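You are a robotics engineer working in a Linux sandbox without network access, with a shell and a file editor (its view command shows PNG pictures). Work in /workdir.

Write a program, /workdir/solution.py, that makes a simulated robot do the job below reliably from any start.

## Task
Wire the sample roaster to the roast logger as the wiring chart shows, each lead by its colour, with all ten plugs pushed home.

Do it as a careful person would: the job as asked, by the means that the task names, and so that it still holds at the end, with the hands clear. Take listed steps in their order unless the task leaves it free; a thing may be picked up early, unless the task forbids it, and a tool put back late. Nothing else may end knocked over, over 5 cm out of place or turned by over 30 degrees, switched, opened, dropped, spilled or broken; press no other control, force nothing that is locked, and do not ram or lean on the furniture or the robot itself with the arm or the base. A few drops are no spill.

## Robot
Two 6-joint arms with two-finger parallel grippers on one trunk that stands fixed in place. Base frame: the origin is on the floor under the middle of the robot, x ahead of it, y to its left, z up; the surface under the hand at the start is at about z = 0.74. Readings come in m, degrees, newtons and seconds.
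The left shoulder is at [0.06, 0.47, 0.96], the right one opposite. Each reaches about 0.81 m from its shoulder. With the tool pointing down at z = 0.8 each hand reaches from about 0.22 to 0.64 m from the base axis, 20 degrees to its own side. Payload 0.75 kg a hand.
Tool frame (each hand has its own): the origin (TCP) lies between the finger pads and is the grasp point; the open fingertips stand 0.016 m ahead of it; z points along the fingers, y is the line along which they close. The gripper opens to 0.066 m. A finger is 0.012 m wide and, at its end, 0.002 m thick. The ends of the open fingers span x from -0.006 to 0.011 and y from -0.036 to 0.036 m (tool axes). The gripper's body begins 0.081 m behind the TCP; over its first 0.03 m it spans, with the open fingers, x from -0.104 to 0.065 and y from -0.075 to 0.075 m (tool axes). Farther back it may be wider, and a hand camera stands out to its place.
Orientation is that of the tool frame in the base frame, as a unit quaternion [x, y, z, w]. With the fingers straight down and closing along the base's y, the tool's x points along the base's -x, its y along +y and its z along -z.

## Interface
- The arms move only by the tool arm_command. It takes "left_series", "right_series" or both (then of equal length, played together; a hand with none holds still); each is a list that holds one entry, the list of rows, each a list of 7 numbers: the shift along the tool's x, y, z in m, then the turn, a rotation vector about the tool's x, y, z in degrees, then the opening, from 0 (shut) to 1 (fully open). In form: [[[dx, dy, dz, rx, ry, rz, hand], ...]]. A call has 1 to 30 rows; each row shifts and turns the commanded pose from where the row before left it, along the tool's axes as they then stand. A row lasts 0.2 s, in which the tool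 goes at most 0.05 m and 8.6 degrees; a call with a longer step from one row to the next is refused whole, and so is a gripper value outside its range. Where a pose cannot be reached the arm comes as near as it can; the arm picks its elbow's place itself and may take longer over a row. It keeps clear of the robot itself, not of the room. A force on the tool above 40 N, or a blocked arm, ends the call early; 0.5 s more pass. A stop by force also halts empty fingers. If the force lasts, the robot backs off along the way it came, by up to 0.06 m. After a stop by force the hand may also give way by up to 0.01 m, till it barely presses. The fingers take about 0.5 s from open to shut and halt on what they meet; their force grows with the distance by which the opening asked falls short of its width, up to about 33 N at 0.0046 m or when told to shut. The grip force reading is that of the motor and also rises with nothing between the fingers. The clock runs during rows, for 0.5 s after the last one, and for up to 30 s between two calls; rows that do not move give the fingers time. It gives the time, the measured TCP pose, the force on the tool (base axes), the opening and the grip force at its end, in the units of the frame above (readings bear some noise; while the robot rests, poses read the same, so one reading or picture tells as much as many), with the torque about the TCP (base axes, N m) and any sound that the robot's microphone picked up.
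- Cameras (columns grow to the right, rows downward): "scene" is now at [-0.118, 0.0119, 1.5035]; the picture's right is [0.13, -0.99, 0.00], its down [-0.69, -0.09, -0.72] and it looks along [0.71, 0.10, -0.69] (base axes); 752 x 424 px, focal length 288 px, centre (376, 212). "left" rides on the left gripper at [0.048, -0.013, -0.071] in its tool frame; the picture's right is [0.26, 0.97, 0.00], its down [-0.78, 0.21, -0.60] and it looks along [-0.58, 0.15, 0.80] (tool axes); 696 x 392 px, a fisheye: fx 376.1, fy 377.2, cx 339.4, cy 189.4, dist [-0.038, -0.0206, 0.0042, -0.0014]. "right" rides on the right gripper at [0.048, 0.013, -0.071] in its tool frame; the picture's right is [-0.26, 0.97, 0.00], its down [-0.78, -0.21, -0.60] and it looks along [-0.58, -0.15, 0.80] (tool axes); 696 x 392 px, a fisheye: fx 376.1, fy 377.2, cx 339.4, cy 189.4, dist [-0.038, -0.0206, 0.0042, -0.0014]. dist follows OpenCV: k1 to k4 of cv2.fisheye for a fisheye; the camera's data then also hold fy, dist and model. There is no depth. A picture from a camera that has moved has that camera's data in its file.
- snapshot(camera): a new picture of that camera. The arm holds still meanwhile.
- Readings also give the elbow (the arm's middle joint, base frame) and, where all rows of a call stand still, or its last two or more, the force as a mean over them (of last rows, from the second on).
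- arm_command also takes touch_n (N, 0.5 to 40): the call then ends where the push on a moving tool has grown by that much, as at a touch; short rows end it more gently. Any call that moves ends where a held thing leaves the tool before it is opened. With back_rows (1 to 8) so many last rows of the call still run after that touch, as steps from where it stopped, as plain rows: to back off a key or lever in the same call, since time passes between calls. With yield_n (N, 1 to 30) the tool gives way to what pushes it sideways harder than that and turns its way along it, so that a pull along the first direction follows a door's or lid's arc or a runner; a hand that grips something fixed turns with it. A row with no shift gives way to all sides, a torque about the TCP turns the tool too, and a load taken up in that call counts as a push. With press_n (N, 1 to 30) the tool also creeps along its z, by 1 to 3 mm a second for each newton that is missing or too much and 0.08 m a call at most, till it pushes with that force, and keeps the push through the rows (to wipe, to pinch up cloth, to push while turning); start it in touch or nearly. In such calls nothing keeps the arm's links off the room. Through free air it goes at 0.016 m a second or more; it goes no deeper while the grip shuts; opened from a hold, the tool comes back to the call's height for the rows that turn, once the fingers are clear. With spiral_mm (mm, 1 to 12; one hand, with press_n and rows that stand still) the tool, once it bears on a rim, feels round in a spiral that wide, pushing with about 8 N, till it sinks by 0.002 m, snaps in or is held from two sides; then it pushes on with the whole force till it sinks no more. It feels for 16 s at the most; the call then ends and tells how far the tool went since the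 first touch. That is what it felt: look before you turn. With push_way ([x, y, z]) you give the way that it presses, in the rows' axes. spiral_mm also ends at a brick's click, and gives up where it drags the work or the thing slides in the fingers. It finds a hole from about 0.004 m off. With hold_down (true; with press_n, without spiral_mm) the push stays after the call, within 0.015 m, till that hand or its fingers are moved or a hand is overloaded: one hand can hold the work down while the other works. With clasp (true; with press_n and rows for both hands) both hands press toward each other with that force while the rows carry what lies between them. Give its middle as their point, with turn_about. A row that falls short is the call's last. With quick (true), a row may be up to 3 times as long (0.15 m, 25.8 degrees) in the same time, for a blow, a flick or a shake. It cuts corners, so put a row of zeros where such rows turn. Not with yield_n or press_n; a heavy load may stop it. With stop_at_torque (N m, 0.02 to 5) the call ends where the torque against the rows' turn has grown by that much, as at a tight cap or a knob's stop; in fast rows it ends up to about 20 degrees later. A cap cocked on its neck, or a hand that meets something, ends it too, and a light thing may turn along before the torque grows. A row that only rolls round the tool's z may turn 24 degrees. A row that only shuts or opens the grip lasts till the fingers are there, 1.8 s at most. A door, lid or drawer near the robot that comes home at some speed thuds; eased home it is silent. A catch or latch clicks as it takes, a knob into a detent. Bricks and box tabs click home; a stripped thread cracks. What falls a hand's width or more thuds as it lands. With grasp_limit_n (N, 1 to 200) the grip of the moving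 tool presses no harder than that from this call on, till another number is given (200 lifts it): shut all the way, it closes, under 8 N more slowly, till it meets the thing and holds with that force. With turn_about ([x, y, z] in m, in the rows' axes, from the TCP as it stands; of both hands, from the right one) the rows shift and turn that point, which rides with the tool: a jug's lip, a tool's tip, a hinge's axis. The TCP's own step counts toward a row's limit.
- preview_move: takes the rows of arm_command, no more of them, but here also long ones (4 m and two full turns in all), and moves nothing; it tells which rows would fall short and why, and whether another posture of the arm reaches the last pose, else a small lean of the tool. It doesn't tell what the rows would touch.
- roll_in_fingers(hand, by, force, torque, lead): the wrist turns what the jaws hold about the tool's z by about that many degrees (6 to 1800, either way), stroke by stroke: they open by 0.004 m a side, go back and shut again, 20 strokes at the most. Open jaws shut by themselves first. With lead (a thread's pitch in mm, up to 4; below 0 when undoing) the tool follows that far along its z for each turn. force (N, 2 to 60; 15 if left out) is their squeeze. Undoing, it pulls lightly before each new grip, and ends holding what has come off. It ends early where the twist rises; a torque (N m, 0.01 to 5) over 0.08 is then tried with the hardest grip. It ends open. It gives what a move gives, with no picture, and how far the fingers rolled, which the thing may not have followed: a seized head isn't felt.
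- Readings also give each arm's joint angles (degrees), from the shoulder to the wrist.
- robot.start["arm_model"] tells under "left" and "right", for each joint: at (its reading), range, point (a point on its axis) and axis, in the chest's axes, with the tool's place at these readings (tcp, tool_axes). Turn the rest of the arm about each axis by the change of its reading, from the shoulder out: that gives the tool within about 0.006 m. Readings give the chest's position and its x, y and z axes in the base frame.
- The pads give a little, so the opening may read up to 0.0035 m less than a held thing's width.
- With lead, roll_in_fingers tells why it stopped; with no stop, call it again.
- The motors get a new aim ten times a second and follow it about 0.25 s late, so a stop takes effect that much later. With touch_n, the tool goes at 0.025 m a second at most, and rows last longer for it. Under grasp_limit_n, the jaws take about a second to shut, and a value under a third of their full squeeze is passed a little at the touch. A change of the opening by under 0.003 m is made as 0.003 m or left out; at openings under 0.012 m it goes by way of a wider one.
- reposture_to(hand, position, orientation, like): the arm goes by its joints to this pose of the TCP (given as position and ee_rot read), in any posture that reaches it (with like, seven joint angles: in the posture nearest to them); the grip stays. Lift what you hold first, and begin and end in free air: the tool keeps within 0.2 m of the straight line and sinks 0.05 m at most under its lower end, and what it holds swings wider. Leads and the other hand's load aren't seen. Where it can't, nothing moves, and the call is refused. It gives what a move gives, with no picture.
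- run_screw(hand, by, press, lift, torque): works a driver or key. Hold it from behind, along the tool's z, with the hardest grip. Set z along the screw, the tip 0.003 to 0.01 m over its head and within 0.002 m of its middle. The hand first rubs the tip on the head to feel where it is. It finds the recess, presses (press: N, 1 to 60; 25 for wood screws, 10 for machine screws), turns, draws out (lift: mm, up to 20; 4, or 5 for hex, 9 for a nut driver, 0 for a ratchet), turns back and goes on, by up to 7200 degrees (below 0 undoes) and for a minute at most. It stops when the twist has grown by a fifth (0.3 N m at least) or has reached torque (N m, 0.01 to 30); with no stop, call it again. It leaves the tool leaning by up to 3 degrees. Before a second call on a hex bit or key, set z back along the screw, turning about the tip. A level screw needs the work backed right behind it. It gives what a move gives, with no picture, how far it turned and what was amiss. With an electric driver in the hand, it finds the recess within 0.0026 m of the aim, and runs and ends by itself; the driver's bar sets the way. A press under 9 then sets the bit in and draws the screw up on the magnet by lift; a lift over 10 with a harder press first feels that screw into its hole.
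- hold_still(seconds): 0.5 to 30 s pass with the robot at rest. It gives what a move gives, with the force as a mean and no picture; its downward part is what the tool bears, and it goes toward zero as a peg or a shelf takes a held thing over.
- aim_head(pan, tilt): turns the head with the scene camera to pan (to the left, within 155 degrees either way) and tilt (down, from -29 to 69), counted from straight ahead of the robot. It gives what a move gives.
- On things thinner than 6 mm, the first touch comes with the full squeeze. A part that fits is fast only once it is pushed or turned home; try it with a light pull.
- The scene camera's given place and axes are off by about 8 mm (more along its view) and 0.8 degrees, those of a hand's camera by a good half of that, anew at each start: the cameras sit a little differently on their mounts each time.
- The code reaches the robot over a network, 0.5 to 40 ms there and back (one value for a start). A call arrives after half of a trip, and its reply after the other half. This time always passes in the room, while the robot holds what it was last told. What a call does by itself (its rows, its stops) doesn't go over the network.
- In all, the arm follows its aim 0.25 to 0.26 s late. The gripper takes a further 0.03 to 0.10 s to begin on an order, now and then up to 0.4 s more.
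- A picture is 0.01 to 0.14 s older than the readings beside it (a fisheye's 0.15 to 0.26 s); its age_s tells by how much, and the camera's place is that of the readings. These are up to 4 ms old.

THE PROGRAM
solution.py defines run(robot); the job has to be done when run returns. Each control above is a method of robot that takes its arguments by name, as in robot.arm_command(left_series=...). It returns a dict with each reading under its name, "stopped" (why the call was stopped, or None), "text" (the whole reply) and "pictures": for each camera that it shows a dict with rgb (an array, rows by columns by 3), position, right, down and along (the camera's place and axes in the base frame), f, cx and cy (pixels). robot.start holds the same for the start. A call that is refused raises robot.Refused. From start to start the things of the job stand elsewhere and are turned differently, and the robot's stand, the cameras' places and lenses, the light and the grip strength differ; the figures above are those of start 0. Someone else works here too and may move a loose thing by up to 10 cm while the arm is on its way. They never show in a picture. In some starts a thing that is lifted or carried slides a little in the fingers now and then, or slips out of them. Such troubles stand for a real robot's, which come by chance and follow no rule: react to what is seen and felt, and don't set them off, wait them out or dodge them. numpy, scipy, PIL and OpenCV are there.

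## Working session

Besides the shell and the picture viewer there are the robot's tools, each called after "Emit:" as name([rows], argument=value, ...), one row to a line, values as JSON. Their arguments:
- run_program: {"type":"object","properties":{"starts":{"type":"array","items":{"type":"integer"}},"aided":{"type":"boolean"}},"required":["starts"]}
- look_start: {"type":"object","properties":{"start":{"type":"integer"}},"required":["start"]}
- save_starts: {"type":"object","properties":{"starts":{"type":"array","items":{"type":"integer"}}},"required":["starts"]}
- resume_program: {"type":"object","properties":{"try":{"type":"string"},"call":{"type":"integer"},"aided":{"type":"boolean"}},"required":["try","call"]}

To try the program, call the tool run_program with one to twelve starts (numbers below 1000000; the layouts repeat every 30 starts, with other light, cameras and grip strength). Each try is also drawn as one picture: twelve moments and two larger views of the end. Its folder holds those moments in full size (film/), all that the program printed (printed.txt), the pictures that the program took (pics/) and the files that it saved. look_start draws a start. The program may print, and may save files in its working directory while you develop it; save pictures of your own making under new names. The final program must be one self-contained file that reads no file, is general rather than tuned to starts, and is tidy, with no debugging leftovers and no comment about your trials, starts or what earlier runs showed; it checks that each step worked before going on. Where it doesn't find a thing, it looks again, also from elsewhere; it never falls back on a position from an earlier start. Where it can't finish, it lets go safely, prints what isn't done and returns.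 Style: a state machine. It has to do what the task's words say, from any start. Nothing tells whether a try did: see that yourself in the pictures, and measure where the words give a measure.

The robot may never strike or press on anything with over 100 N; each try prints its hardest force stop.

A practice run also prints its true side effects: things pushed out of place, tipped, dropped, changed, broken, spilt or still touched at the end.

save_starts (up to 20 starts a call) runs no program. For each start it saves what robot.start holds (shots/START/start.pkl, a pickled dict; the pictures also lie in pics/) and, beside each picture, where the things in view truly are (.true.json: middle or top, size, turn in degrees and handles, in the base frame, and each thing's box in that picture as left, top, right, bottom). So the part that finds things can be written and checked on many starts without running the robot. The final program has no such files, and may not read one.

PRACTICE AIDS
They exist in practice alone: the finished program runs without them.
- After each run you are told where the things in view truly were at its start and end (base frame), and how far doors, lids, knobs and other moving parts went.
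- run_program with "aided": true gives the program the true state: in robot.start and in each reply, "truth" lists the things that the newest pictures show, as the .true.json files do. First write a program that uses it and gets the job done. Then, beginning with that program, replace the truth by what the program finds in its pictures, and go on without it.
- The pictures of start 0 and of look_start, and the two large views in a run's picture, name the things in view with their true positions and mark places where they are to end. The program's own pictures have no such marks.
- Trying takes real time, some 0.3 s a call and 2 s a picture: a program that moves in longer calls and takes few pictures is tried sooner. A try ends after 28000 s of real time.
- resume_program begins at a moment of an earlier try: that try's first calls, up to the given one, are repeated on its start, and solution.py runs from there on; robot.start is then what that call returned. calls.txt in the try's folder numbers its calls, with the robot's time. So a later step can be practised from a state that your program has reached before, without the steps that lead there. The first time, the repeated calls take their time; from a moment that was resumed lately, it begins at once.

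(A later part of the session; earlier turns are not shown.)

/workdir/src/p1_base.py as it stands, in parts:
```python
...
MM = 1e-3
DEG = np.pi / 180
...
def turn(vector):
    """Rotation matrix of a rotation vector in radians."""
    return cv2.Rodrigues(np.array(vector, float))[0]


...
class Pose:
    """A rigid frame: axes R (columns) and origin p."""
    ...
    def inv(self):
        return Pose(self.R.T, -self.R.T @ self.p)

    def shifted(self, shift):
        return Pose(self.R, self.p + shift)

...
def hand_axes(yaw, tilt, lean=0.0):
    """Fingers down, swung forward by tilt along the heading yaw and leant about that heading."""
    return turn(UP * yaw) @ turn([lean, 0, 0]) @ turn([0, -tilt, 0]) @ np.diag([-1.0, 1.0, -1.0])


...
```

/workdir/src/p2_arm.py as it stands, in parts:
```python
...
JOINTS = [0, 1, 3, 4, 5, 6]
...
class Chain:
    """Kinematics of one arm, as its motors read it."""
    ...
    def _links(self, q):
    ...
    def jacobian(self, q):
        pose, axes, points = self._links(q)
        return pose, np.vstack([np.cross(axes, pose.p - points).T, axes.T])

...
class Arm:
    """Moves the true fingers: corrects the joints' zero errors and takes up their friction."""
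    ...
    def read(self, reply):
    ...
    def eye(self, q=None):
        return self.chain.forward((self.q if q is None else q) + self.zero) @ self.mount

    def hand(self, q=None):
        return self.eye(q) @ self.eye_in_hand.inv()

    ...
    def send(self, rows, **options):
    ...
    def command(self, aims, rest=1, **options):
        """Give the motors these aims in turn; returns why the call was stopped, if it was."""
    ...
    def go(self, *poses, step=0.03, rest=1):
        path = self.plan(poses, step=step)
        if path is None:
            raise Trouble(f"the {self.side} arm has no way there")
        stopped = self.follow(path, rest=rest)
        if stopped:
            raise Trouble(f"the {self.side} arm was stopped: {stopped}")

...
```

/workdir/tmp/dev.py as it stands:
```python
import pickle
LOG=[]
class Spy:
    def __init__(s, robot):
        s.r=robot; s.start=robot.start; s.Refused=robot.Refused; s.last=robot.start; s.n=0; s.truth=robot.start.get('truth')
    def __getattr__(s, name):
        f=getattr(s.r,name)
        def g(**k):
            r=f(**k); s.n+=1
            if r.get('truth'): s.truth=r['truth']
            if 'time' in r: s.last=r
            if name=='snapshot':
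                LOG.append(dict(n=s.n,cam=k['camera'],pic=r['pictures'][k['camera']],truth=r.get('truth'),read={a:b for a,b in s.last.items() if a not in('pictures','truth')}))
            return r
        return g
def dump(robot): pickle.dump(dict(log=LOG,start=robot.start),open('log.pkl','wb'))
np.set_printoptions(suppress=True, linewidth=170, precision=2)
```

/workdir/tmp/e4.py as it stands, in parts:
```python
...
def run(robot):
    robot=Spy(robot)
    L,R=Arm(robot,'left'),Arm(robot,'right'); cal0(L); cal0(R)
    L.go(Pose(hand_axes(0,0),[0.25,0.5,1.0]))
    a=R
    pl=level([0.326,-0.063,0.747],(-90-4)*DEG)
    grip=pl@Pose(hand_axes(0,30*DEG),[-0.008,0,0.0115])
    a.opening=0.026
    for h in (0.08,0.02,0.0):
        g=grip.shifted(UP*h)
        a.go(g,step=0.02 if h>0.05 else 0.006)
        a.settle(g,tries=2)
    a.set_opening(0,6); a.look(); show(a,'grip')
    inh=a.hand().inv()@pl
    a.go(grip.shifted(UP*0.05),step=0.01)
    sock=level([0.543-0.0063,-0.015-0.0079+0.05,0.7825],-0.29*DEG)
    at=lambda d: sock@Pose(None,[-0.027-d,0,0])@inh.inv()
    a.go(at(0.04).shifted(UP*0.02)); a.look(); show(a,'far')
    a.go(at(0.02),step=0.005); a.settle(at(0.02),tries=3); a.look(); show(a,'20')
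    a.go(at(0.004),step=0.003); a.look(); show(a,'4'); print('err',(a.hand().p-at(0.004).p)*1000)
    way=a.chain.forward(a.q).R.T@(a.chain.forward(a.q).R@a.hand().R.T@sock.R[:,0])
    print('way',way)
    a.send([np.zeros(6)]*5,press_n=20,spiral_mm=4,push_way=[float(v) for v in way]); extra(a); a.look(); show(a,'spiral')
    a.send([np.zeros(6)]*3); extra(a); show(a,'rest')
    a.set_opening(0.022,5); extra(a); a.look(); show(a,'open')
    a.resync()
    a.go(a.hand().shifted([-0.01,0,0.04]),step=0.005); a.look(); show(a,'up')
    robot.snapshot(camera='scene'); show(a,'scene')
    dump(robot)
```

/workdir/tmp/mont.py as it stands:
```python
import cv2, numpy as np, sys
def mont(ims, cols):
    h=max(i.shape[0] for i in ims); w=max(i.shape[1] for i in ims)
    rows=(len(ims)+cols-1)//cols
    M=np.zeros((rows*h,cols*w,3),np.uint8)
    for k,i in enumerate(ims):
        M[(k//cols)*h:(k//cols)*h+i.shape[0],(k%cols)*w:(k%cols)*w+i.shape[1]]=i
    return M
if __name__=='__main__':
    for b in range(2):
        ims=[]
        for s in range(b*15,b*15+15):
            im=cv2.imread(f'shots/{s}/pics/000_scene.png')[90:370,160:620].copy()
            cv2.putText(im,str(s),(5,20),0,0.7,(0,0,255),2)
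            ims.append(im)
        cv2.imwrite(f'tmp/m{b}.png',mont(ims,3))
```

Emit:
run_program(starts=[0], aided=true)

```text
start 0: the program crashed; ended at 25 s after 18 calls; force stops 0; side effects: yellow lead b is still touched; picture: runs/010_start0/film.png
truly, at the start (base frame, m): yellow lead middle [0.346, 0.24, 0.743]; yellow plug middle [0.366, 0.542, 0.747], turned -4.0 degrees; yellow plug middle [0.326, -0.063, 0.747], turned -4.0 degrees; green lead middle [0.491, 0.148, 0.743]; green plug middle [0.513, 0.45, 0.747], turned -4.0 degrees; green plug middle [0.471, -0.154, 0.747], turned 1.0 degrees; white lead middle [0.294, 0.078, 0.743]; white plug middle [0.288, 0.377, 0.747], turned -3.0 degrees; white plug middle [0.301, -0.221, 0.747], turned -1.0 degrees; blue lead middle [0.289, 0.075, 0.744]; blue plug middle [0.33, 0.371, 0.747], turned -8.0 degrees; blue plug middle [0.246, -0.221, 0.747], turned -7.0 degrees; red lead middle [0.451, 0.22, 0.743]; red plug middle [0.413, 0.519, 0.747], turned 7.0 degrees; red plug middle [0.492, -0.078, 0.747], turned 11.0 degrees
truly, at the end (base frame, m): yellow lead middle [0.369, 0.248, 0.749]; yellow plug middle [0.366, 0.544, 0.747], turned -3.0 degrees; yellow plug middle [0.494, 0.032, 0.784], turned 89.0 degrees; green lead middle [0.491, 0.148, 0.743]; green plug middle [0.513, 0.45, 0.747], turned -4.0 degrees; green plug middle [0.471, -0.154, 0.747], turned 1.0 degrees; white lead middle [0.296, 0.078, 0.743]; white plug middle [0.288, 0.378, 0.747], turned -3.0 degrees; white plug middle [0.301, -0.222, 0.747], turned -6.0 degrees; blue lead middle [0.289, 0.075, 0.744]; blue plug middle [0.33, 0.371, 0.747], turned -8.0 degrees; blue plug middle [0.246, -0.221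, 0.747], turned -7.0 degrees; red lead middle [0.451, 0.22, 0.743]; red plug middle [0.413, 0.519, 0.747], turned 7.0 degrees; red plug middle [0.492, -0.078, 0.747], turned 11.0 degrees
grip n 12 t 16.8 hand [325.47 -55.54 758.4 ] F [1.9 0.9 7.1] w 0.0129 aim-q [ 0.07 -0.11  1.37  0.06 -1.17  0.4 ] None ([0.324, -0.062, 0.747], -5.0, 91)
far n 15 t 22.3 hand [461.06  27.4  814.65] F [ 3.5  5.6 -2.8] w 0.0129 aim-q [-0.15 -1.78  1.52  0.03 -1.18 -0.03] None ([0.473, 0.034, 0.804], 89.0, 92)
20 n 18 t 25.0 hand [482.12  26.19 793.51] F [1.4 1.1 1. ] w 0.0129 aim-q [ 0.15 -0.1   0.89 -0.53 -0.63  0.09] None ([0.494, 0.032, 0.784], 89.0, 92)
Traceback (most recent call last):
  File "solution.py", line 359, in run
    a.go(at(0.004),step=0.003); a.look(); show(a,'4'); print('err',(a.hand().p-at(0.004).p)*1000)
    ~~~~^^^^^^^^^^^^^^^^^^^^^^
  File "solution.py", line 286, in go
    raise Trouble(f"the {self.side} arm has no way there")
<run_path>.Trouble: the right arm has no way there
```

```bash
cd /workdir; python - <<'EOF'
s=open('tmp/e4.py').read()
s=s.replace("at=lambda d: sock@Pose(None,[-0.027-d,0,0])@inh.inv()","at=lambda d: sock@Pose(turn([20*DEG,0,0]),[-0.027-d,0,0])@inh.inv()")
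open('tmp/e4.py','w').write(s)
EOF
cat src/p1_base.py src/p2_arm.py tmp/dev.py tmp/e4.py > solution.py
```

```text
(no output)
```

Emit:
run_program(starts=[0], aided=true)

```text
start 0: the program ran to its end; ended at 38 s after 29 calls; force stops 1, the hardest at 40 N; side effects: none; picture: runs/011_start0/film.png
truly, at the start (base frame, m): yellow lead middle [0.346, 0.24, 0.743]; yellow plug middle [0.366, 0.542, 0.747], turned -4.0 degrees; yellow plug middle [0.326, -0.063, 0.747], turned -4.0 degrees; green lead middle [0.491, 0.148, 0.743]; green plug middle [0.513, 0.45, 0.747], turned -4.0 degrees; green plug middle [0.471, -0.154, 0.747], turned 1.0 degrees; white lead middle [0.294, 0.078, 0.743]; white plug middle [0.288, 0.377, 0.747], turned -3.0 degrees; white plug middle [0.301, -0.221, 0.747], turned -1.0 degrees; blue lead middle [0.289, 0.075, 0.744]; blue plug middle [0.33, 0.371, 0.747], turned -8.0 degrees; blue plug middle [0.246, -0.221, 0.747], turned -7.0 degrees; red lead middle [0.451, 0.22, 0.743]; red plug middle [0.413, 0.519, 0.747], turned 7.0 degrees; red plug middle [0.492, -0.078, 0.747], turned 11.0 degrees
truly, at the end (base frame, m): yellow lead middle [0.371, 0.244, 0.743]; yellow plug middle [0.366, 0.538, 0.747], turned -4.0 degrees; yellow plug middle [0.508, 0.016, 0.747], turned 66.0 degrees; green lead middle [0.491, 0.148, 0.743]; green plug middle [0.513, 0.45, 0.747], turned -4.0 degrees; green plug middle [0.471, -0.154, 0.747], turned 1.0 degrees; white lead middle [0.296, 0.076, 0.743]; white plug middle [0.288, 0.378, 0.747], turned -3.0 degrees; white plug middle [0.301, -0.225, 0.747], turned -5.0 degrees; blue lead middle [0.289, 0.075, 0.744]; blue plug middle [0.33, 0.371, 0.747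], turned -8.0 degrees; blue plug middle [0.246, -0.221, 0.747], turned -7.0 degrees; red lead middle [0.45, 0.22, 0.743]; red plug middle [0.413, 0.519, 0.747], turned 7.0 degrees; red plug middle [0.492, -0.078, 0.747], turned 11.0 degrees
grip n 11 t 15.9 hand [324.14 -55.47 758.09] F [ 9.  16.9  4.1] w 0.0129 aim-q [-0.08 -0.02  1.46  0.23 -0.36  0.17] None ([0.323, -0.062, 0.748], -4.0, 92)
far n 14 t 21.4 hand [465.74  15.8  812.82] F [2.2 2.2 3. ] w 0.0129 aim-q [ 0.23  0.16  0.67  0.14 -0.38 -0.38] None ([0.478, 0.026, 0.805], 89.0, 92)
20 n 19 t 25.6 hand [481.96  21.68 791.58] F [-0.2 -0.1  3.5] w 0.0129 aim-q [ 0.1   0.47  0.54  0.05 -0.38 -0.27] None ([0.495, 0.032, 0.784], 90.0, 92)
4 n 21 t 27.5 hand [497.35  21.43 791.25] F [ -9.7 -12.    3. ] w 0.0129 aim-q [-0.27  0.47 -0.25  0.1  -0.18 -0.61] None ([0.51, 0.032, 0.783], 90.0, 92)
err [-0.94  0.16 -0.87]
way [-0.86 -0.    0.5 ]
   TEXT ['the right tool went since the first touch: [0.0048, 0.002, -0.0044]', 'stops so far: 1, the hardest at 40 N', 'stopped in row 5 (right hand): the force on the tool passed its limit at 40 N (the readings are from after the stop); the commanded pose is now the measured one']
spiral n 23 t 32.9 hand [503.    27.51 786.25] F [5.2 8.  2.2] w 0.0129 aim-q [ 0.39 -3.34  7.85 -6.81 -6.49  6.84] stopped in row 5 (right hand): the force on the tool passed its limit at 40 N (the readings are from after the stop); the commanded pose is now the measured one ([0.514, 0.037, 0.78], 89.0, 102)
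   TEXT ['stops so far: 1, the hardest at 40 N']
rest n 24 t 34.1 hand [502.83  27.5  786.28] F [5.6 7.6 1.5] w 0.0129 aim-q [ 0.35 -3.37  7.93 -6.7  -6.64  6.76] None ([0.514, 0.037, 0.78], 89.0, 102)
   TEXT ['stops so far: 1, the hardest at 40 N']
open n 26 t 35.8 hand [502.54  27.04 785.76] F [-1.8 -2.7  0. ] w 0.0218 aim-q [ 0.54 -3.31  7.81 -7.64 -6.57  8.12] None ([0.508, 0.016, 0.747], 66.0, 90)
up n 28 t 38.3 hand [490.76  25.17 819.82] F [11.9 15.7 -6. ] w 0.0218 aim-q [ 0.01 -1.05 -0.22  0.94  0.57 -0.77] None ([0.508, 0.016, 0.747], 66.0, 90)
scene n 29 t 38.3 hand [490.76  25.17 819.82] F [11.9 15.7 -6. ] w 0.0218 aim-q [ 0.01 -1.05 -0.22  0.94  0.57 -0.77] None ([0.508, 0.016, 0.747], 66.0, 90)
```

```bash
cd /workdir; cat > tmp/view.py <<'EOF'
import sys,pickle,cv2,numpy as np
sys.path.insert(0,'/workdir/tmp')
from mont import mont
L=pickle.load(open(sys.argv[1]+'/log.pkl','rb'))['log']
idx=[int(i) for i in sys.argv[2].split(',')]
crop=[int(v) for v in sys.argv[3].split(',')] if len(sys.argv)>3 else None
sc=float(sys.argv[4]) if len(sys.argv)>4 else 1
cols=int(sys.argv[5]) if len(sys.argv)>5 else 2
ims=[]
for i in idx:
    im=L[i]['pic']['rgb'][...,::-1]
    if L[i]['cam']!='scene': im=im[::-1,::-1]
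    if crop: im=im[crop[1]:crop[3],crop[0]:crop[2]]
    im=cv2.resize(np.ascontiguousarray(im),None,fx=sc,fy=sc,interpolation=cv2.INTER_CUBIC)
    cv2.putText(im,str(i),(5,20),0,0.7,(0,0,255),2); ims.append(im)
cv2.imwrite('/workdir/tmp/a.png',mont(ims,cols))
EOF
python tmp/view.py runs/011_start0 2,3,4,5 180,120,520,392 2.2
```

```text
(no output)
```

View /workdir/tmp/a.png

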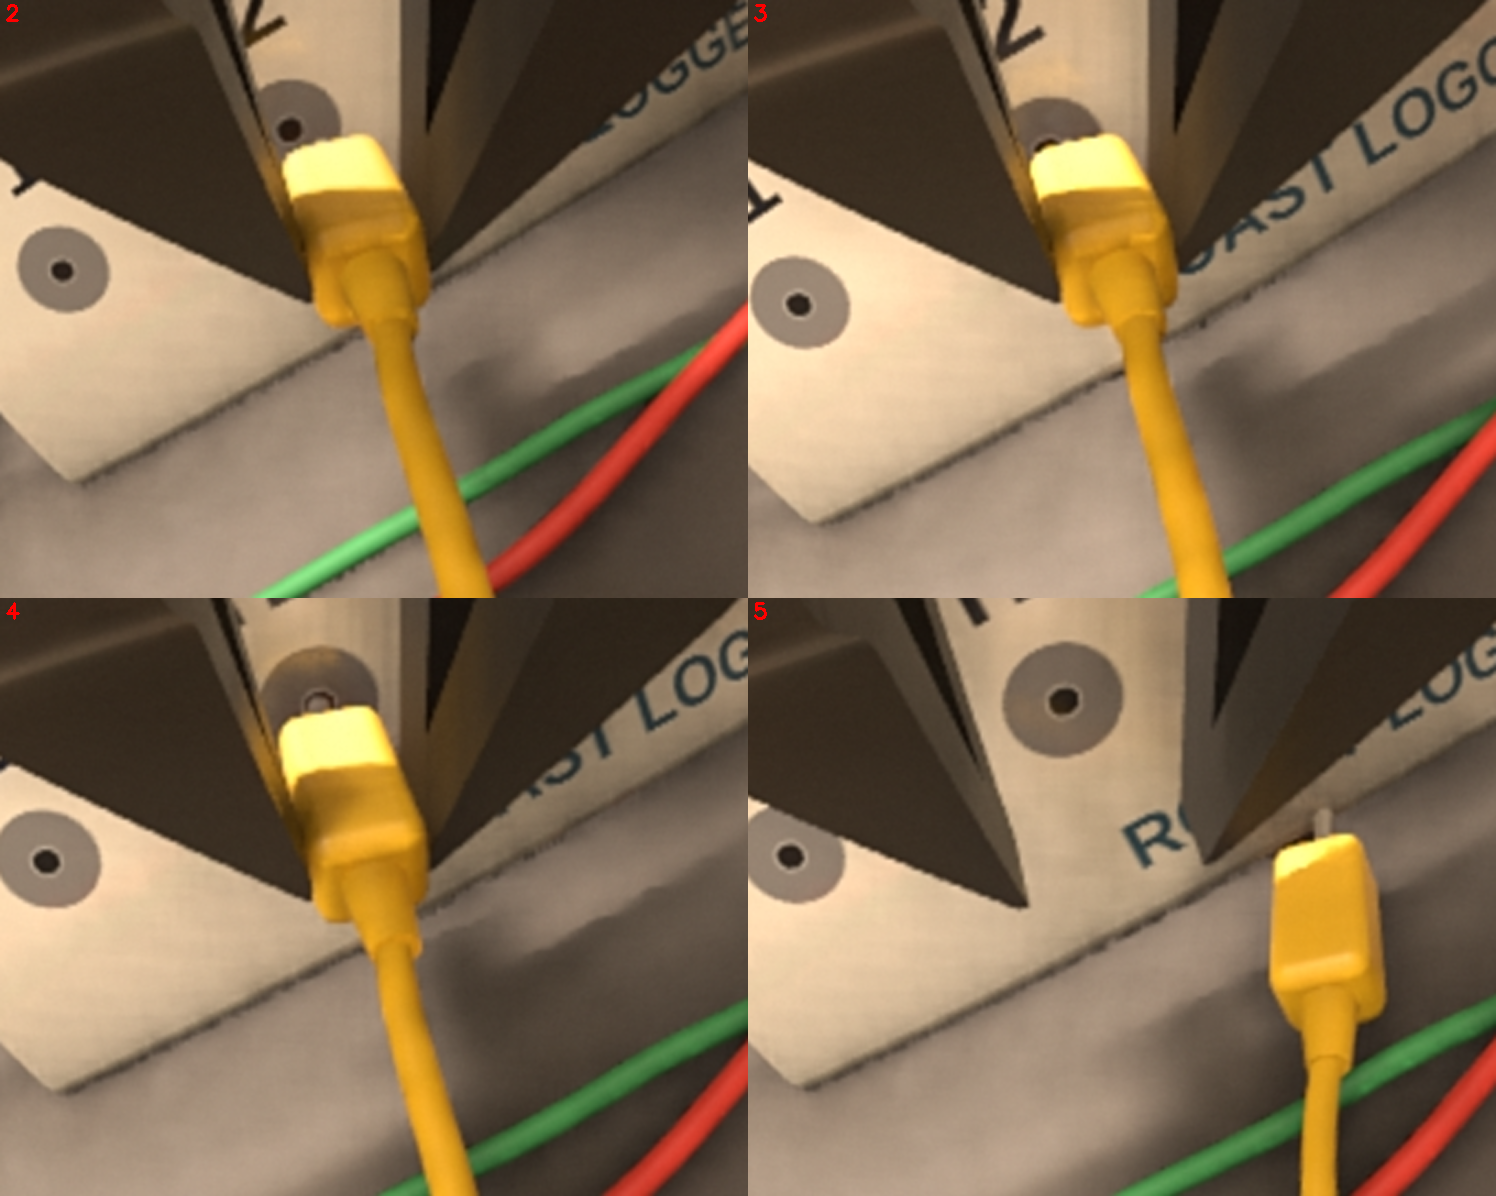

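```bash
cd /workdir; cat runs/008_start0/printed.txt | cut -c1-170; cat runs/009_start0/printed.txt | cut -c1-200
```

```text
joint 1
  2.0 [1.51 1.56 1.56] lead [-0.03  1.14 -0.66 -0.21  0.33 -0.25] moved [ 0.01  1.56  0.19 -0.36 -0.58  0.45]
  0.3 [0.74 0.74 0.76] lead [-0.05  0.69 -0.48 -0.12  0.1  -0.26] moved [ 0.03  0.76 -0.19 -0.09  0.23  0.02]
  0.3 [0.41 0.44 0.45] lead [-0.02  0.53 -0.26 -0.37  0.04  0.09] moved [-0.04  0.45 -0.22  0.25  0.06 -0.35]
  0.3 [0.2  0.38 0.39] lead [ 0.03  0.44  0.   -0.52 -0.1   0.32] moved [-0.04  0.39 -0.26  0.15  0.14 -0.23]
  0.1 [0.02 0.03 0.04] lead [ 0.04  0.5   0.03 -0.52 -0.08  0.32] moved [-0.01  0.04 -0.03 -0.   -0.02  0.  ]
  0.1 [ 0.03 -0.03  0.03] lead [ 0.06  0.57  0.04 -0.47 -0.16  0.33] moved [-0.02  0.03 -0.01 -0.05  0.08 -0.02]
  0.1 [0.43 0.43 0.46] lead [ 0.05  0.21  0.36 -0.45 -0.28  0.31] moved [ 0.01  0.46 -0.32 -0.02  0.13  0.02]
  0.1 [0.08 0.09 0.1 ] lead [ 0.03  0.21  0.48 -0.32 -0.3   0.13] moved [ 0.02  0.1  -0.12 -0.13  0.01  0.18]
 -1.0 [-0.2  -0.17 -0.15] lead [ 0.05 -0.64  0.61 -0.41 -0.45  0.17] moved [-0.03 -0.15 -0.13  0.09  0.15 -0.05]
 -0.5 [-0.02  0.   -0.05] lead [ 0.01 -1.1   0.64 -0.27 -0.57  0.23] moved [ 0.04 -0.05 -0.03 -0.14  0.12 -0.06]
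 -0.3 [-0.1  -0.11 -0.12] lead [ 0.07 -1.28  0.87 -0.48 -0.34  0.16] moved [-0.06 -0.12 -0.22  0.21 -0.23  0.07]
 -0.3 [-0.06 -0.07 -0.03] lead [ 0.06 -1.55  0.96 -0.42 -0.66  0.23] moved [ 0.01 -0.03 -0.1  -0.07  0.32 -0.07]
 -0.3 [-0.01 -0.12 -0.12] lead [ 0.08 -1.73  0.95 -0.5  -0.64  0.31] moved [-0.03 -0.12  0.01  0.08 -0.02 -0.08]
 -0.3 [-0.84 -0.76 -0.84] lead [ 0.09 -1.2  -0.04 -0.42 -0.    0.09] moved [-0.01 -0.84  0.99 -0.08 -0.64  0.22]
 -0.3 [-0.09 -0.1  -0.14] lead [ 0.08 -1.35  0.17 -0.46 -0.45  0.17] moved [ 0.01 -0.14 -0.22  0.04  0.45 -0.08]
 -0.3 [-0.11 -0.12 -0.18] lead [ 0.07 -1.48  0.27 -0.37 -0.1  -0.15] moved [ 0.02 -0.18 -0.09 -0.09 -0.35  0.32]
 -0.1 [0.01 0.   0.02] lead [ 0.08 -1.59  0.48 -0.42 -0.26 -0.03] moved [-0.01  0.02 -0.21  0.06  0.17 -0.12]
 -0.1 [-0.13 -0.3  -0.26] lead [ 0.1  -1.43  0.16 -0.4  -0.23 -0.16] moved [-0.02 -0.26  0.32 -0.02 -0.03  0.13]
 -0.1 [0.06 0.05 0.06] lead [ 0.08 -1.6   0.45 -0.46 -0.44 -0.06] moved [ 0.02  0.06 -0.29  0.06  0.21 -0.1 ]
 -1.0 [-0.74 -0.77 -0.83] lead [ 0.09 -1.76  0.35 -0.44 -0.31  0.43] moved [-0.01 -0.83  0.1  -0.01 -0.13 -0.49]
  2.4 [0.45 0.48 0.48] lead [ 0.03  0.15  0.77 -0.29 -0.54  0.11] moved [ 0.06  0.48 -0.42 -0.16  0.23  0.32]
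  0.3 [0.31 0.37 0.37] lead [ 0.04  0.08  0.74 -0.28 -0.55  0.15] moved [-0.01  0.37  0.03 -0.01  0.01 -0.04]
joint 2
  2.0 [1.68 1.63 1.67] lead [ 0.02 -0.06  1.08 -0.36 -0.55  0.01] moved [0.01 0.14 1.67 0.08 0.01 0.14]
  0.3 [1.15 0.99 0.99] lead [-0.   -0.11  0.39 -0.28 -0.36  0.03] moved [ 0.02  0.05  0.99 -0.08 -0.2  -0.02]
  0.3 [0.57 0.6  0.6 ] lead [-0.05 -0.11  0.08 -0.05  0.02 -0.46] moved [ 0.05  0.01  0.6  -0.24 -0.38  0.5 ]
  0.1 [-0.1  -0.12 -0.08] lead [-0.06 -0.2   0.26  0.01 -0.07 -0.48] moved [ 0.01  0.09 -0.08 -0.05  0.1   0.01]
  0.1 [-0.14 -0.19 -0.19] lead [-0.04 -0.13  0.55 -0.32 -0.71  0.01] moved [-0.02 -0.07 -0.19  0.32  0.63 -0.49]
  0.1 [0.12 0.2  0.25] lead [-0.01 -0.03  0.4  -0.27 -0.29  0.01] moved [-0.04 -0.1   0.25 -0.05 -0.42 -0.  ]
 -0.5 [-0.94 -0.69 -0.69] lead [-0.04 -0.09  0.59 -0.14 -0.54  0.  ] moved [ 0.04  0.05 -0.69 -0.13  0.26  0.01]
 -0.3 [-0.27 -0.24 -0.24] lead [-0.04 -0.08  0.53 -0.23 -0.44 -0.04] moved [-0.   -0.01 -0.24  0.09 -0.11  0.05]
 -0.3 [-0.35 -0.4  -0.48] lead [-0.03 -0.12  0.71 -0.27 -0.7   0.03] moved [-0.01  0.04 -0.48  0.04  0.26 -0.07]
 -0.3 [-0.15 -0.15 -0.15] lead [-0.01 -0.19  0.56 -0.45 -0.72  0.5 ] moved [-0.02  0.07 -0.15  0.17  0.03 -0.47]
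 -0.3 [0.18 0.18 0.1 ] lead [-0.   -0.16  0.16 -0.38 -0.19  0.21] moved [-0.   -0.03  0.1  -0.07 -0.53  0.29]
 -0.3 [-0.47 -0.48 -0.56] lead [-0.01 -0.19  0.41 -0.37 -0.61  0.42] moved [ 0.01  0.03 -0.56 -0.    0.41 -0.21]
 -0.1 [0.02 0.11 0.15] lead [ 0.01 -0.19  0.16 -0.44  0.05  0.05] moved [-0.02  0.01  0.15  0.07 -0.65  0.37]
 -0.1 [ 0.   -0.   -0.03] lead [ 0.02 -0.2   0.09 -0.45  0.03  0.07] moved [-0.01  0.01 -0.03  0.01  0.02 -0.02]
 -0.1 [-0.05  0.06  0.01] lead [ 0.03 -0.11 -0.01 -0.41  0.11  0.06] moved [-0.01 -0.09  0.01 -0.05 -0.08  0.01]
 -1.0 [-1.12 -1.23 -1.23] lead [ 0.02 -0.07  0.22 -0.21 -0.29  0.1 ] moved [ 0.01 -0.05 -1.23 -0.19  0.4  -0.05]
  1.5 [1.32 1.6  1.57] lead [ 0.04 -0.22  0.15 -0.39 -0.14  0.02] moved [-0.02  0.15  1.57  0.18 -0.14  0.08]
  0.3 [0.58 0.62 0.62] lead [ 0.01 -0.32 -0.17 -0.25  0.25 -0.21] moved [ 0.02  0.1   0.62 -0.15 -0.4   0.22]
joint 0
  1.0 [0.93 0.98 0.99] lead [ 0.02 -0.15  0.25 -0.43 -0.3   0.09] moved [ 0.99 -0.17 -0.43  0.18  0.56 -0.3 ]
  0.1 [-0.01 -0.   -0.  ] lead [ 0.13 -0.25  0.75 -0.53 -0.68  0.2 ] moved [-0.    0.1  -0.5   0.1   0.38 -0.11]
  0.1 [-0.01 -0.03 -0.02] lead [ 0.24 -0.28  0.82 -0.6  -0.57  0.35] moved [-0.02  0.03 -0.07  0.07 -0.11 -0.15]
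  0.1 [0.13 0.15 0.15] lead [ 0.2  -0.27  0.83 -0.59 -0.62  0.33] moved [ 0.15 -0.01 -0.01 -0.01  0.05  0.02]
 -0.1 [0.01 0.01 0.01] lead [ 0.09 -0.31  0.87 -0.59 -0.63  0.33] moved [ 0.01  0.04 -0.04 -0.    0.    0.  ]
 -0.1 [-0.01 -0.01 -0.  ] lead [-0.01 -0.27  0.74 -0.58 -0.53  0.4 ] moved [-0.   -0.04  0.13 -0.01 -0.1  -0.07]
 -0.1 [-0.09 -0.11 -0.12] lead [ 0.01 -0.25  0.65 -0.63 -0.3   0.47] moved [-0.12 -0.02  0.09  0.05 -0.22 -0.07]
 -0.1 [-0.02  0.02 -0.01] lead [-0.08 -0.21  0.39 -0.21 -0.22 -0.24] moved [-0.01 -0.04  0.26 -0.42 -0.09  0.71]
 -0.1 [0.03 0.02 0.03] lead [-0.2  -0.25  0.19 -0.04 -0.23 -0.39] moved [ 0.03  0.03  0.2  -0.17  0.01  0.15]
 -0.1 [-0.02 -0.12 -0.12] lead [-0.19 -0.33  0.4  -0.28 -0.57  0.06] moved [-0.12  0.08 -0.21  0.24  0.34 -0.45]
 -0.1 [-0.11 -0.11 -0.07] lead [-0.21 -0.26  0.27 -0.11 -0.45 -0.1 ] moved [-0.07 -0.06  0.13 -0.17 -0.12  0.16]
 -1.0 [-1.24 -1.25 -1.24] lead [ 0.03 -0.27  0.4  -0.36 -0.4   0.2 ] moved [-1.24  0.   -0.13  0.25 -0.06 -0.3 ]
  0.4 [0.45 0.49 0.48] lead [-0.06 -0.36  0.74 -0.38 -0.74  0.21] moved [ 0.48  0.1  -0.33  0.02  0.35 -0.01]
joint 4
  1.0 [0.27 0.25 0.23] lead [-0.03 -0.26  0.53 -0.35  0.02 -0.1 ] moved [-0.02 -0.11  0.2  -0.03  0.23  0.31]
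  0.2 [0.09 0.02 0.03] lead [-0.04 -0.26 -0.08 -0.18  0.19 -0.18] moved [ 0.   -0.    0.61 -0.17  0.03  0.08]
  0.2 [0.29 0.22 0.26] lead [-0.06 -0.3   0.02 -0.1   0.13 -0.17] moved [ 0.02  0.04 -0.1  -0.09  0.26 -0.02]
 -0.2 [0.01 0.04 0.08] lead [-0.08 -0.33  0.12 -0.11 -0.15 -0.15] moved [ 0.03  0.03 -0.11  0.02  0.08 -0.02]
 -0.2 [0.16 0.47 0.47] lead [-0.03 -0.36  1.08 -0.39 -0.82  0.22] moved [-0.05  0.03 -0.96  0.28  0.47 -0.37]
 -0.2 [-0.24 -0.24 -0.22] lead [-0.02 -0.24  1.12 -0.46 -0.8   0.25] moved [-0.02 -0.12 -0.04  0.07 -0.22 -0.03]
 -0.2 [-0.53 -0.58 -0.44] lead [-0.03 -0.41  1.13 -0.42 -0.56  0.32] moved [ 0.01  0.17 -0.01 -0.04 -0.44 -0.06]
 -0.2 [-0.22 -0.25 -0.28] lead [-0.03 -0.33  0.85 -0.41 -0.49  0.2 ] moved [ 0.   -0.08  0.28 -0.01 -0.28  0.12]
 -0.2 [-0.03 -0.03 -0.03] lead [-0.03 -0.31  0.8  -0.4  -0.65  0.19] moved [-0.01 -0.01  0.05 -0.01 -0.03  0.01]
 -1.0 [-0.82 -0.84 -0.85] lead [-0.01 -0.39  0.67 -0.35 -0.8   0.16] moved [-0.01  0.08  0.13 -0.06 -0.85  0.02]
  0.7 [-0.53 -0.56 -0.58] lead [ 0.01 -0.37 -0.17 -0.36  0.48  0.11] moved [-0.02 -0.03  0.84  0.01 -0.58  0.05]
zero dq [0.01 0.04 0.09 0.05 0.09 0.05] dp [0.07 0.04 0.08] F [0.86 1.14 0.47 0.03 0.02 0.03]
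    Fy [-9.1 -9.2 -9.1 -7.9 -7.8 -7.5 -7.5 -7.7 -7.1 -5.4 -6.7 -5.8 -6.4 -6.6] 
    z [ 0.34  0.24  0.24  0.24  0.14  0.14  0.04  0.04 -0.06 -0.06 -0.16 -0.16 -0.46 -0.56]
t1e-5 dq [0.   0.01 0.01 0.   0.01 0.04] dp [0.03 0.03 0.08] F [0.68 1.04 0.32 0.02 0.02 0.02]
    Fy [-6.6 -6.1 -6.5 -5.5 -4.4 -4.9 -5.  -4.5 -3.9 -4.9 -3.2 -3.7 -3.4 -4.5] 
    z [ 0.28  0.18  0.18  0.08 -0.02 -0.02 -0.12 -0.12  0.08 -0.02 -0.02 -0.12 -0.12 -0.22]
t1e-4 dq [0.02 0.05 0.1  0.07 0.1  0.08] dp [0.05 0.05 0.09] F [2.71 4.09 0.44 0.11 0.07 0.08]
    Fy [ -2.9  -3.3  -3.8  -3.7  -3.3  -2.8  -1.5  -0.5 -10.9 -11.  -10.9  -9.7 -10.5   0.2] 
    z [ 0.4  0.4  0.3  0.3  0.   0.  -0.1 -0.2 -0.2 -0.2 -0.2 -0.2 -0.1 -0.2]
t3e-4 dq [0.02 0.06 0.12 0.09 0.11 0.09] dp [0.07 0.05 0.06] F [3.03 4.24 0.48 0.07 0.05 0.05]
    Fy [ -0.3  -0.7  -8.6  -8.6  -7.5  -7.7  -8.6  -1.1  -0.2  -1.2  -1.1 -10.3 -10.    1.3] 
    z [ 0.22  0.12  0.02  0.02  0.02  0.12  0.12  0.12  0.02 -0.08 -0.18 -0.18 -0.18 -0.18]
t1e-3 dq [0.01 0.09 0.11 0.06 0.07 0.04] dp [0.35 0.4  1.29] F [4.86 7.16 0.46 0.13 0.1  0.09]
    Fy [ -6.5   0.8 -10.5   1.  -10.4   0.2   1.7  -9.5 -14.2   7.3 -11.4 -10.4 -13.5   5.8] 
    z [ 0.46  0.46  0.46  0.16  0.16  0.16  0.06 -0.04  1.76 -1.14 -1.14 -1.04  1.06 -1.34]
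r1e-3 dq [0.01 0.03 0.05 0.01 0.05 0.01] dp [0.03 0.03 0.05] F [0.48 0.56 0.54 0.02 0.03 0.02]
    Fy [ 0.9  0.9  1.5  1.   1.4  1.2  0.8  1.8  1.   1.1  0.1 -0.1  0.8 -0.2] 
    z [ 0.27  0.17  0.17  0.17  0.07  0.07 -0.03 -0.03 -0.03 -0.13 -0.13 -0.13 -0.23 -0.23]
r0.05 dq [0.01 0.02 0.05 0.04 0.08 0.04] dp [0.06 0.08 0.13] F [3.17 4.76 0.54 0.09 0.07 0.07]
    Fy [  0.8   0.8   1.1  -8.4  -8.2 -10.5 -10.   -9.4  -1.9  -1.7  -2.1 -10.7 -10.9 -10.5] 
    z [-0.12 -0.12 -0.32 -0.32 -0.22 -0.22 -0.12 -0.12 -0.02 -0.02 -0.02  0.38  0.58  0.68]
r0.5 dq [0.   0.03 0.06 0.01 0.04 0.04] dp [0.05 0.06 0.12] F [4.11 5.99 0.55 0.12 0.07 0.06]
    Fy [-0.7  0.   7.3 -1.6 -8.8 -9.2 -9.2 -7.8 -8.2  8.   6.5  0.   1.   0. ] 
    z [ 0.3  0.3 -0.  -0.1 -0.  -0.   0.1  0.1  0.2  0.  -0.1 -0.2 -0.3 -0.3]
there and back dq [0.02 0.06 0.2  0.05 0.15 0.06] dp [0.3 0.3 0.8] F [3.12 4.61 0.73 0.1  0.07 0.06]
    Fy [ -3.4  -2.5   4.4  -1.   -5.1  -8.7  -8.4  -1.5 -12.8  -4.   -4.2   2.7  -6.2   2.6] 
    z [ 0.86 -0.14 -0.24 -1.94 -0.84 -0.84 -0.74 -1.04  0.66  0.66  1.06  0.96  0.86  0.76]
there, back, zero dq [0.01 0.04 0.23 0.08 0.11 0.11] dp [0.45 0.64 1.25] F [3.34 4.96 0.81 0.1  0.07 0.07]
    Fy [ -1.2  -6.2  -5.3   1.5   7.   -2.4  -8.1   1.7  -3.8 -10.2  -5.8   6.7  -5.6  -2.1] 
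    z [ 1.72  0.92  2.62  2.42  0.12 -1.58 -1.48 -1.48 -0.78 -0.68  1.22 -0.38 -0.48 -2.18]
{'stopped': None, 'text': 'every row is in reach', 'every row is in reach': '', 'truth': [{'name': 'yellow lead', 'centre': [0.346, 0.24, 0.743], 'corners': [[0.327, -0.039, 0.747], [0.327, -0.039, 0.
```

```bash
cd /workdir; cat > tmp/e5.py <<'EOF'
def run(robot):
    robot=Spy(robot)
    L,R=Arm(robot,'left'),Arm(robot,'right')
    L.go(Pose(hand_axes(0,0),[0.25,0.5,1.0]))
    a=R; D=[]
    def rec(tag):
        r=a.reply; D.append(dict(tag=tag,aim=a.aim.copy(),q=a.q.copy(),rq=np.array(r['right_joint angles']),F=np.array(r.get('right_mean force',a.force)),M=np.array(r['right_wrist_torque']),p=np.array(r['right_position']),el=np.array(r['right_elbow'])))
    for P in ([0.48,-0.12,0.83],):
        a.go(Pose(hand_axes(0,30*DEG),P)); a.send([np.zeros(6)]*5)
        for j,st,n in ((2,0.1,20),(1,0.15,22),(0,0.04,16),(4,0.08,14),(3,0.08,14)):
            for s in [1]*n+[-1]*n:
                a.command([a.aim+np.eye(6)[j]*s*st*DEG],rest=3); rec((P[1],j))
    pickle.dump(D,open('D.pkl','wb'))
    dump(robot)
EOF
cat src/p1_base.py src/p2_arm.py tmp/dev.py tmp/e5.py > solution.py
```

```text
(no output)
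```

Emit:
run_program(starts=[0], aided=true)

```text
start 0: the program ran to its end; ended at 233 s after 175 calls; force stops 0; side effects: none; picture: runs/012_start0/film.png
truly, at the start (base frame, m): yellow lead middle [0.346, 0.24, 0.743]; yellow plug middle [0.366, 0.542, 0.747], turned -4.0 degrees; yellow plug middle [0.326, -0.063, 0.747], turned -4.0 degrees; green lead middle [0.491, 0.148, 0.743]; green plug middle [0.513, 0.45, 0.747], turned -4.0 degrees; green plug middle [0.471, -0.154, 0.747], turned 1.0 degrees; white lead middle [0.294, 0.078, 0.743]; white plug middle [0.288, 0.377, 0.747], turned -3.0 degrees; white plug middle [0.301, -0.221, 0.747], turned -1.0 degrees; blue lead middle [0.289, 0.075, 0.744]; blue plug middle [0.33, 0.371, 0.747], turned -8.0 degrees; blue plug middle [0.246, -0.221, 0.747], turned -7.0 degrees; red lead middle [0.451, 0.22, 0.743]; red plug middle [0.413, 0.519, 0.747], turned 7.0 degrees; red plug middle [0.492, -0.078, 0.747], turned 11.0 degrees
truly, at the end (base frame, m): yellow lead middle [0.346, 0.24, 0.743]; yellow plug middle [0.366, 0.542, 0.747], turned -4.0 degrees; yellow plug middle [0.326, -0.063, 0.747], turned -4.0 degrees; green lead middle [0.491, 0.148, 0.743]; green plug middle [0.513, 0.45, 0.747], turned -4.0 degrees; green plug middle [0.471, -0.154, 0.747], turned 1.0 degrees; white lead middle [0.294, 0.078, 0.743]; white plug middle [0.288, 0.377, 0.747], turned -3.0 degrees; white plug middle [0.301, -0.221, 0.747], turned -1.0 degrees; blue lead middle [0.289, 0.075, 0.744]; blue plug middle [0.33, 0.371, 0.747], turned -8.0 degrees; blue plug middle [0.246, -0.221, 0.747], turned -7.0 degrees; red lead middle [0.451, 0.22, 0.743]; red plug middle [0.413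, 0.519, 0.747], turned 7.0 degrees; red plug middle [0.492, -0.078, 0.747], turned 11.0 degrees; new ring burr middle [0.376, -0.45, 0.751], turned -90.0 degrees
```

```bash
cd /workdir; cat > tmp/plot.py <<'EOF'
import cv2,numpy as np
COL=[(200,0,0),(0,140,0),(0,0,220),(160,0,160),(0,140,200),(120,120,0),(0,0,0)]
def plot(series,w=700,h=260,title='',x=None,dots=True):
    im=np.full((h,w,3),255,np.uint8)
    S=[(np.arange(len(s)) if x is None else np.asarray(x),np.asarray(s,float)) if not isinstance(s,tuple) else (np.asarray(s[0],float),np.asarray(s[1],float)) for s in series]
    x0=min(np.nanmin(s[0]) for s in S);x1=max(np.nanmax(s[0]) for s in S);y0=min(np.nanmin(s[1]) for s in S);y1=max(np.nanmax(s[1]) for s in S)
    x1+=1e-9;y1+=1e-9
    f=lambda a,b:(int(45+(a-x0)/(x1-x0)*(w-55)),int(h-20-(b-y0)/(y1-y0)*(h-40)))
    for lo,hi,ax in((x0,x1,0),(y0,y1,1)):
        st=10**np.floor(np.log10((hi-lo)/3)); st*=(5 if (hi-lo)/st>20 else 2 if (hi-lo)/st>9 else 1)
        for v in np.arange(np.ceil(lo/st),hi/st)*st:
            if ax: cv2.line(im,f(x0,v),f(x1,v),(225,225,225)); cv2.putText(im,f'{v:.3g}',(2,f(x0,v)[1]+4),0,0.38,(0,0,0))
            else: cv2.line(im,f(v,y0),f(v,y1),(225,225,225)); cv2.putText(im,f'{v:.4g}',(f(v,y0)[0]-8,h-5),0,0.38,(0,0,0))
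    for k,(a,b) in enumerate(S):
        P=[f(i,j) for i,j in zip(a,b) if np.isfinite(j)]
        if dots!='only':
            for p,q in zip(P,P[1:]): cv2.line(im,p,q,COL[k%7],1,cv2.LINE_AA)
        if dots:
            for p in P: cv2.circle(im,p,2,COL[k%7],-1)
    cv2.putText(im,title,(50,14),0,0.5,(0,0,0))
    return im
EOF
cat > tmp/an5.py <<'EOF'
import sys; sys.path.insert(0,'/workdir/tmp')
exec(open('/workdir/src/p1_base.py').read()); exec(open('/workdir/src/p2_arm.py').read())
import pickle
from plot import plot
from mont import mont
np.set_printoptions(suppress=True, linewidth=170, precision=3)
D=pickle.load(open('/workdir/runs/012_start0/D.pkl','rb')); st=pickle.load(open('/workdir/shots/0/start.pkl','rb'))
C=Chain(st['arm_model']['right'],Pose(np.array(st['chest axes']).T,st['chest position']))
print(C.limits/DEG,C.points,C.axes)
T=[]
for d in D:
    pose,ax,pt=C._links(d['q']); w=pt[4]
    T.append([ax[j]@np.cross(w-pt[j],d['F']) if j<3 else ax[j]@d['M'] for j in range(6)])
T=np.array(T); A=np.array([d['aim'] for d in D])/DEG; Q=np.array([d['q'] for d in D])/DEG; RQ=np.array([d['rq'][JOINTS] for d in D])
print(Q[0],(Q-RQ).mean(0),(Q-RQ).std(0))
ims=[]
for j in range(6):
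    k=np.polyfit(A[:,j]-Q[:,j],T[:,j],1); print(j,k)
    ims.append(plot([A[:,j]-A[0,j],Q[:,j]-A[0,j],RQ[:,j]-A[0,j]],title=f'j{j} aim,q,rq',w=800,h=220)); ims.append(plot([A[:,j]-Q[:,j],-T[:,j]/(2.2 if j<3 else 0.8)],title='lead, tau',w=800,h=220))
cv2.imwrite('/workdir/tmp/a.png',mont(ims,2))
EOF
python tmp/an5.py
```

```text
[[-175.  175.]
 [-104.   70.]
 [   2.  178.]
 [-175.  175.]
 [-105.  126.]
 [-175.  175.]] [[ 0.06  -0.47   0.912]
 [ 0.06  -0.47   0.96 ]
 [ 0.192 -0.271  1.152]
 [ 0.3   -0.107  1.191]
 [ 0.354 -0.025  1.211]
 [ 0.352 -0.027  1.106]] [[ 0.     0.     1.   ]
 [-0.834  0.551  0.   ]
 [-0.834  0.551  0.   ]
 [ 0.541  0.818  0.198]
 [-0.834  0.551  0.002]
 [-0.012 -0.014 -1.   ]]
[ 47.19   35.812  88.312 -34.038  40.217  70.966] [-0.025 -0.019  0.052 -0.014 -0.043  0.005] [0.041 0.039 0.062 0.11  0.077 0.114]
0 [-0.332 -0.003]
1 [-2.474  0.228]
2 [-0.381  0.043]
3 [0.098 0.047]
4 [ 0.1 -0. ]
5 [-0.053  0.011]
```

View /workdir/tmp/a.png

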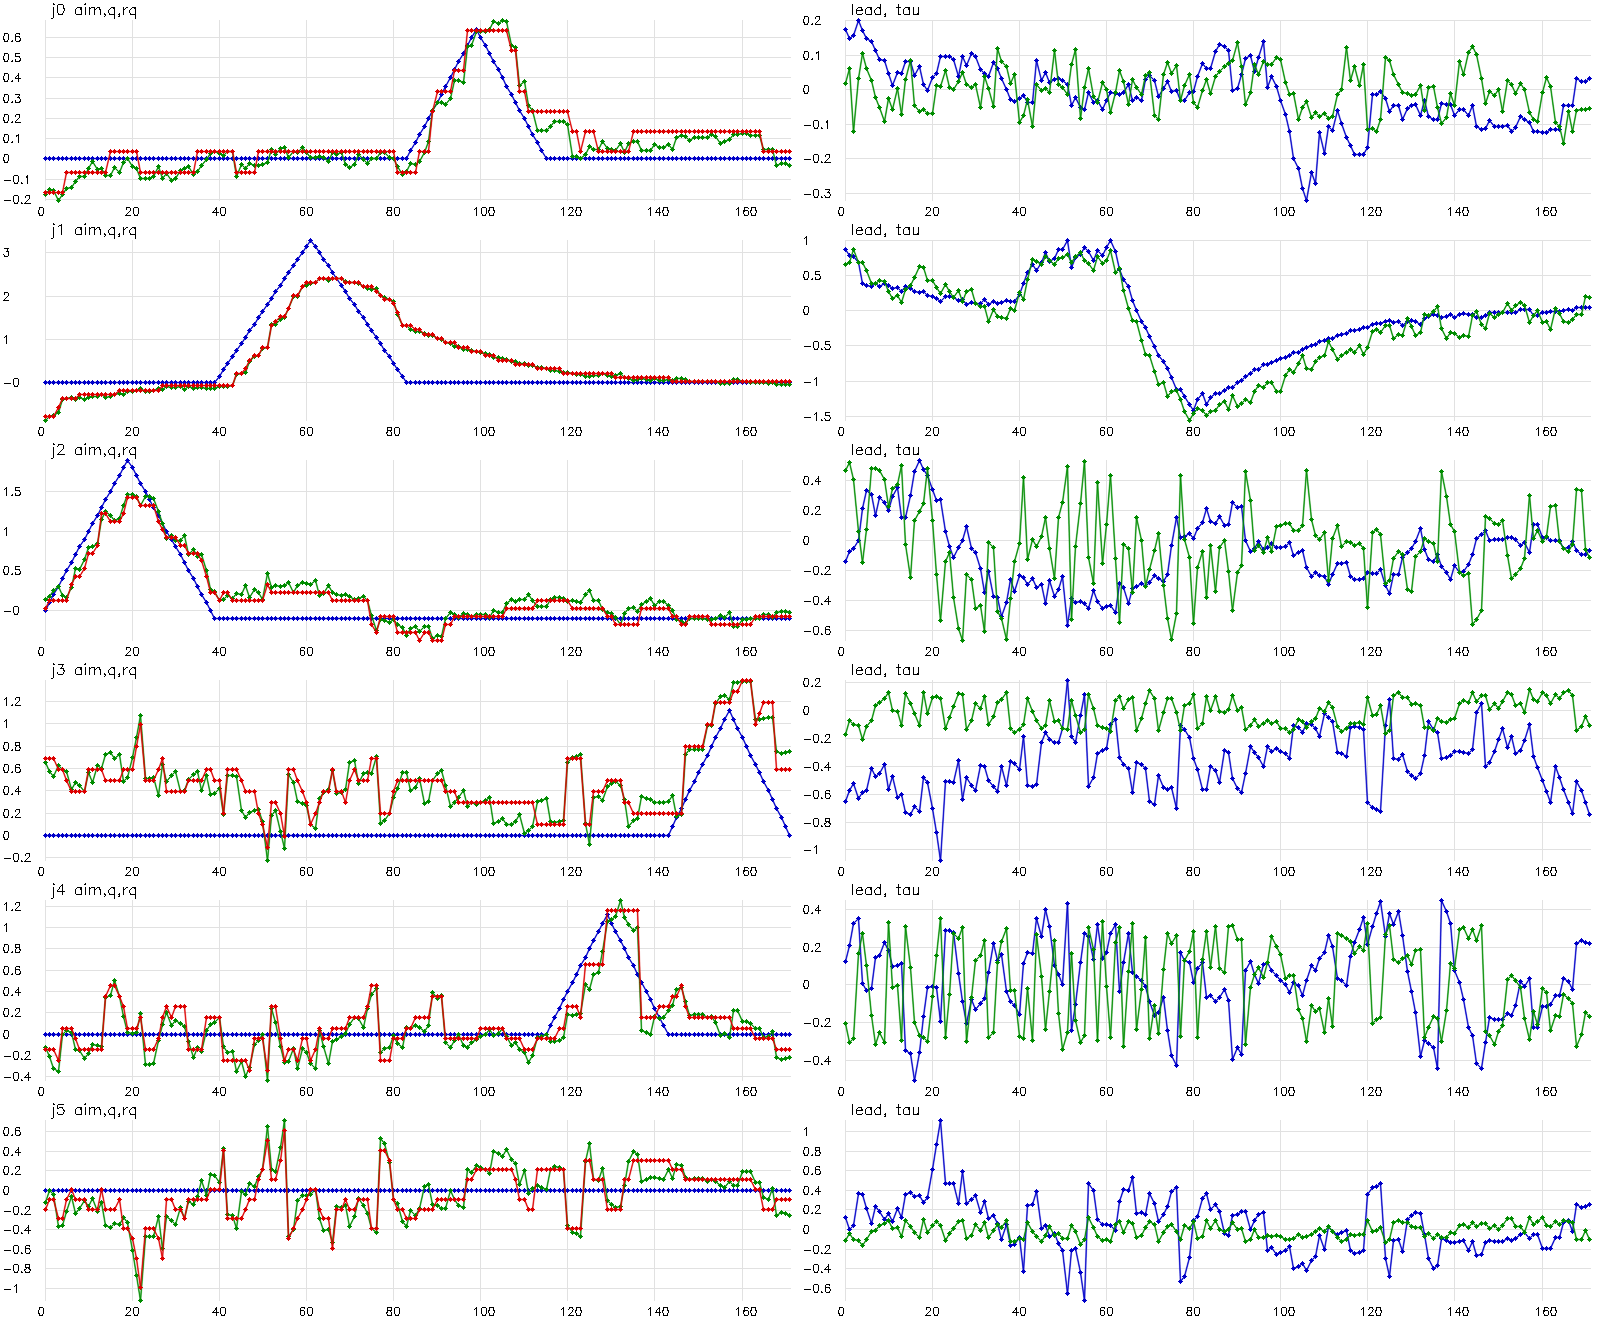

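```bash
cd /workdir; cat >> tmp/dev.py <<'EOF'
def cal0(a):
    if a.side=='right':
        a.zero=np.array([0.399,0.457,0.152,-3.493,0.819,2.091])*DEG; r=[-0.05,-0.608,0.39]; t=[6.245,-1.237,-1.288]; f=[53.3,10.2,-73.4]
    else:
        a.zero=np.array([0.491,-0.091,0.171,-2.667,1.825,-2.364])*DEG; r=[-0.29,0.175,0.416]; t=[-6.979,1.079,6.596]; f=[38.5,-14,-67]
    a.mount=Pose(turn(np.array(r)*DEG),np.array(t)*MM)@a.stated_mount
    a.eye_in_hand=Pose(a.mount.R,np.array(f)*MM)
def plugs(robot,c,near):
    T=[t for t in robot.truth if t['name']==c+' plug']
    return min(T,key=lambda t:np.linalg.norm(np.array(t['centre'])-near)) if T else None
def extra(a):
    x=[l for l in a.reply['text'].split('\n') if not l.startswith(('left_','right_','chest','head','time','right joints','left joints'))]
    if x: print('   TEXT',x)
EOF
cat > tmp/e6.py <<'EOF'
def run(robot):
    robot=Spy(robot)
    L,R=Arm(robot,'left'),Arm(robot,'right'); cal0(R)
    L.go(Pose(hand_axes(0,0),[0.25,0.5,1.0]))
    a=R; D=[]; a.opening=0.0
    def rec(tag):
        r=a.reply; D.append(dict(tag=tag,aim=a.aim.copy(),q=a.q.copy(),F=np.array(r.get('right_mean force',a.force)),M=np.array(r['right_wrist_torque']),h=a.hand().p))
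        print(tag,'h',a.hand().p*1000,'F',D[-1]['F'],'M',D[-1]['M'],'lead',(a.aim-a.q)/DEG); extra(a)
    K=np.array([2.3,2.3,2.3,0.8,0.8,0.8])/DEG
    g=Pose(hand_axes(0,32*DEG),[0.50,-0.098,0.80])
    a.go(g.shifted([-0.03,0,0.03]),g); a.go(g.shifted([0.02,0,0]),step=0.004); rec('near')
    for k in range(4):
        a.go(a.hand().shifted([0.002,0,0])); rec('touch')
    for F in ([2,0,0],)*14+([-4,0,0],)*7:
        pose,J=a.chain.jacobian(a.q); J[:3]+=np.cross(J[3:].T,pose.R[:,2]*0.016).T
        if a.command([a.aim+J[:3].T@np.array(F)/K],rest=3): break
        rec('push')
    a.go(g.shifted([-0.02,0,0.02]))
    pickle.dump(D,open('D.pkl','wb'))
    dump(robot)
EOF
cat src/p1_base.py src/p2_arm.py tmp/dev.py tmp/e6.py > solution.py
```

```text
(no output)
```

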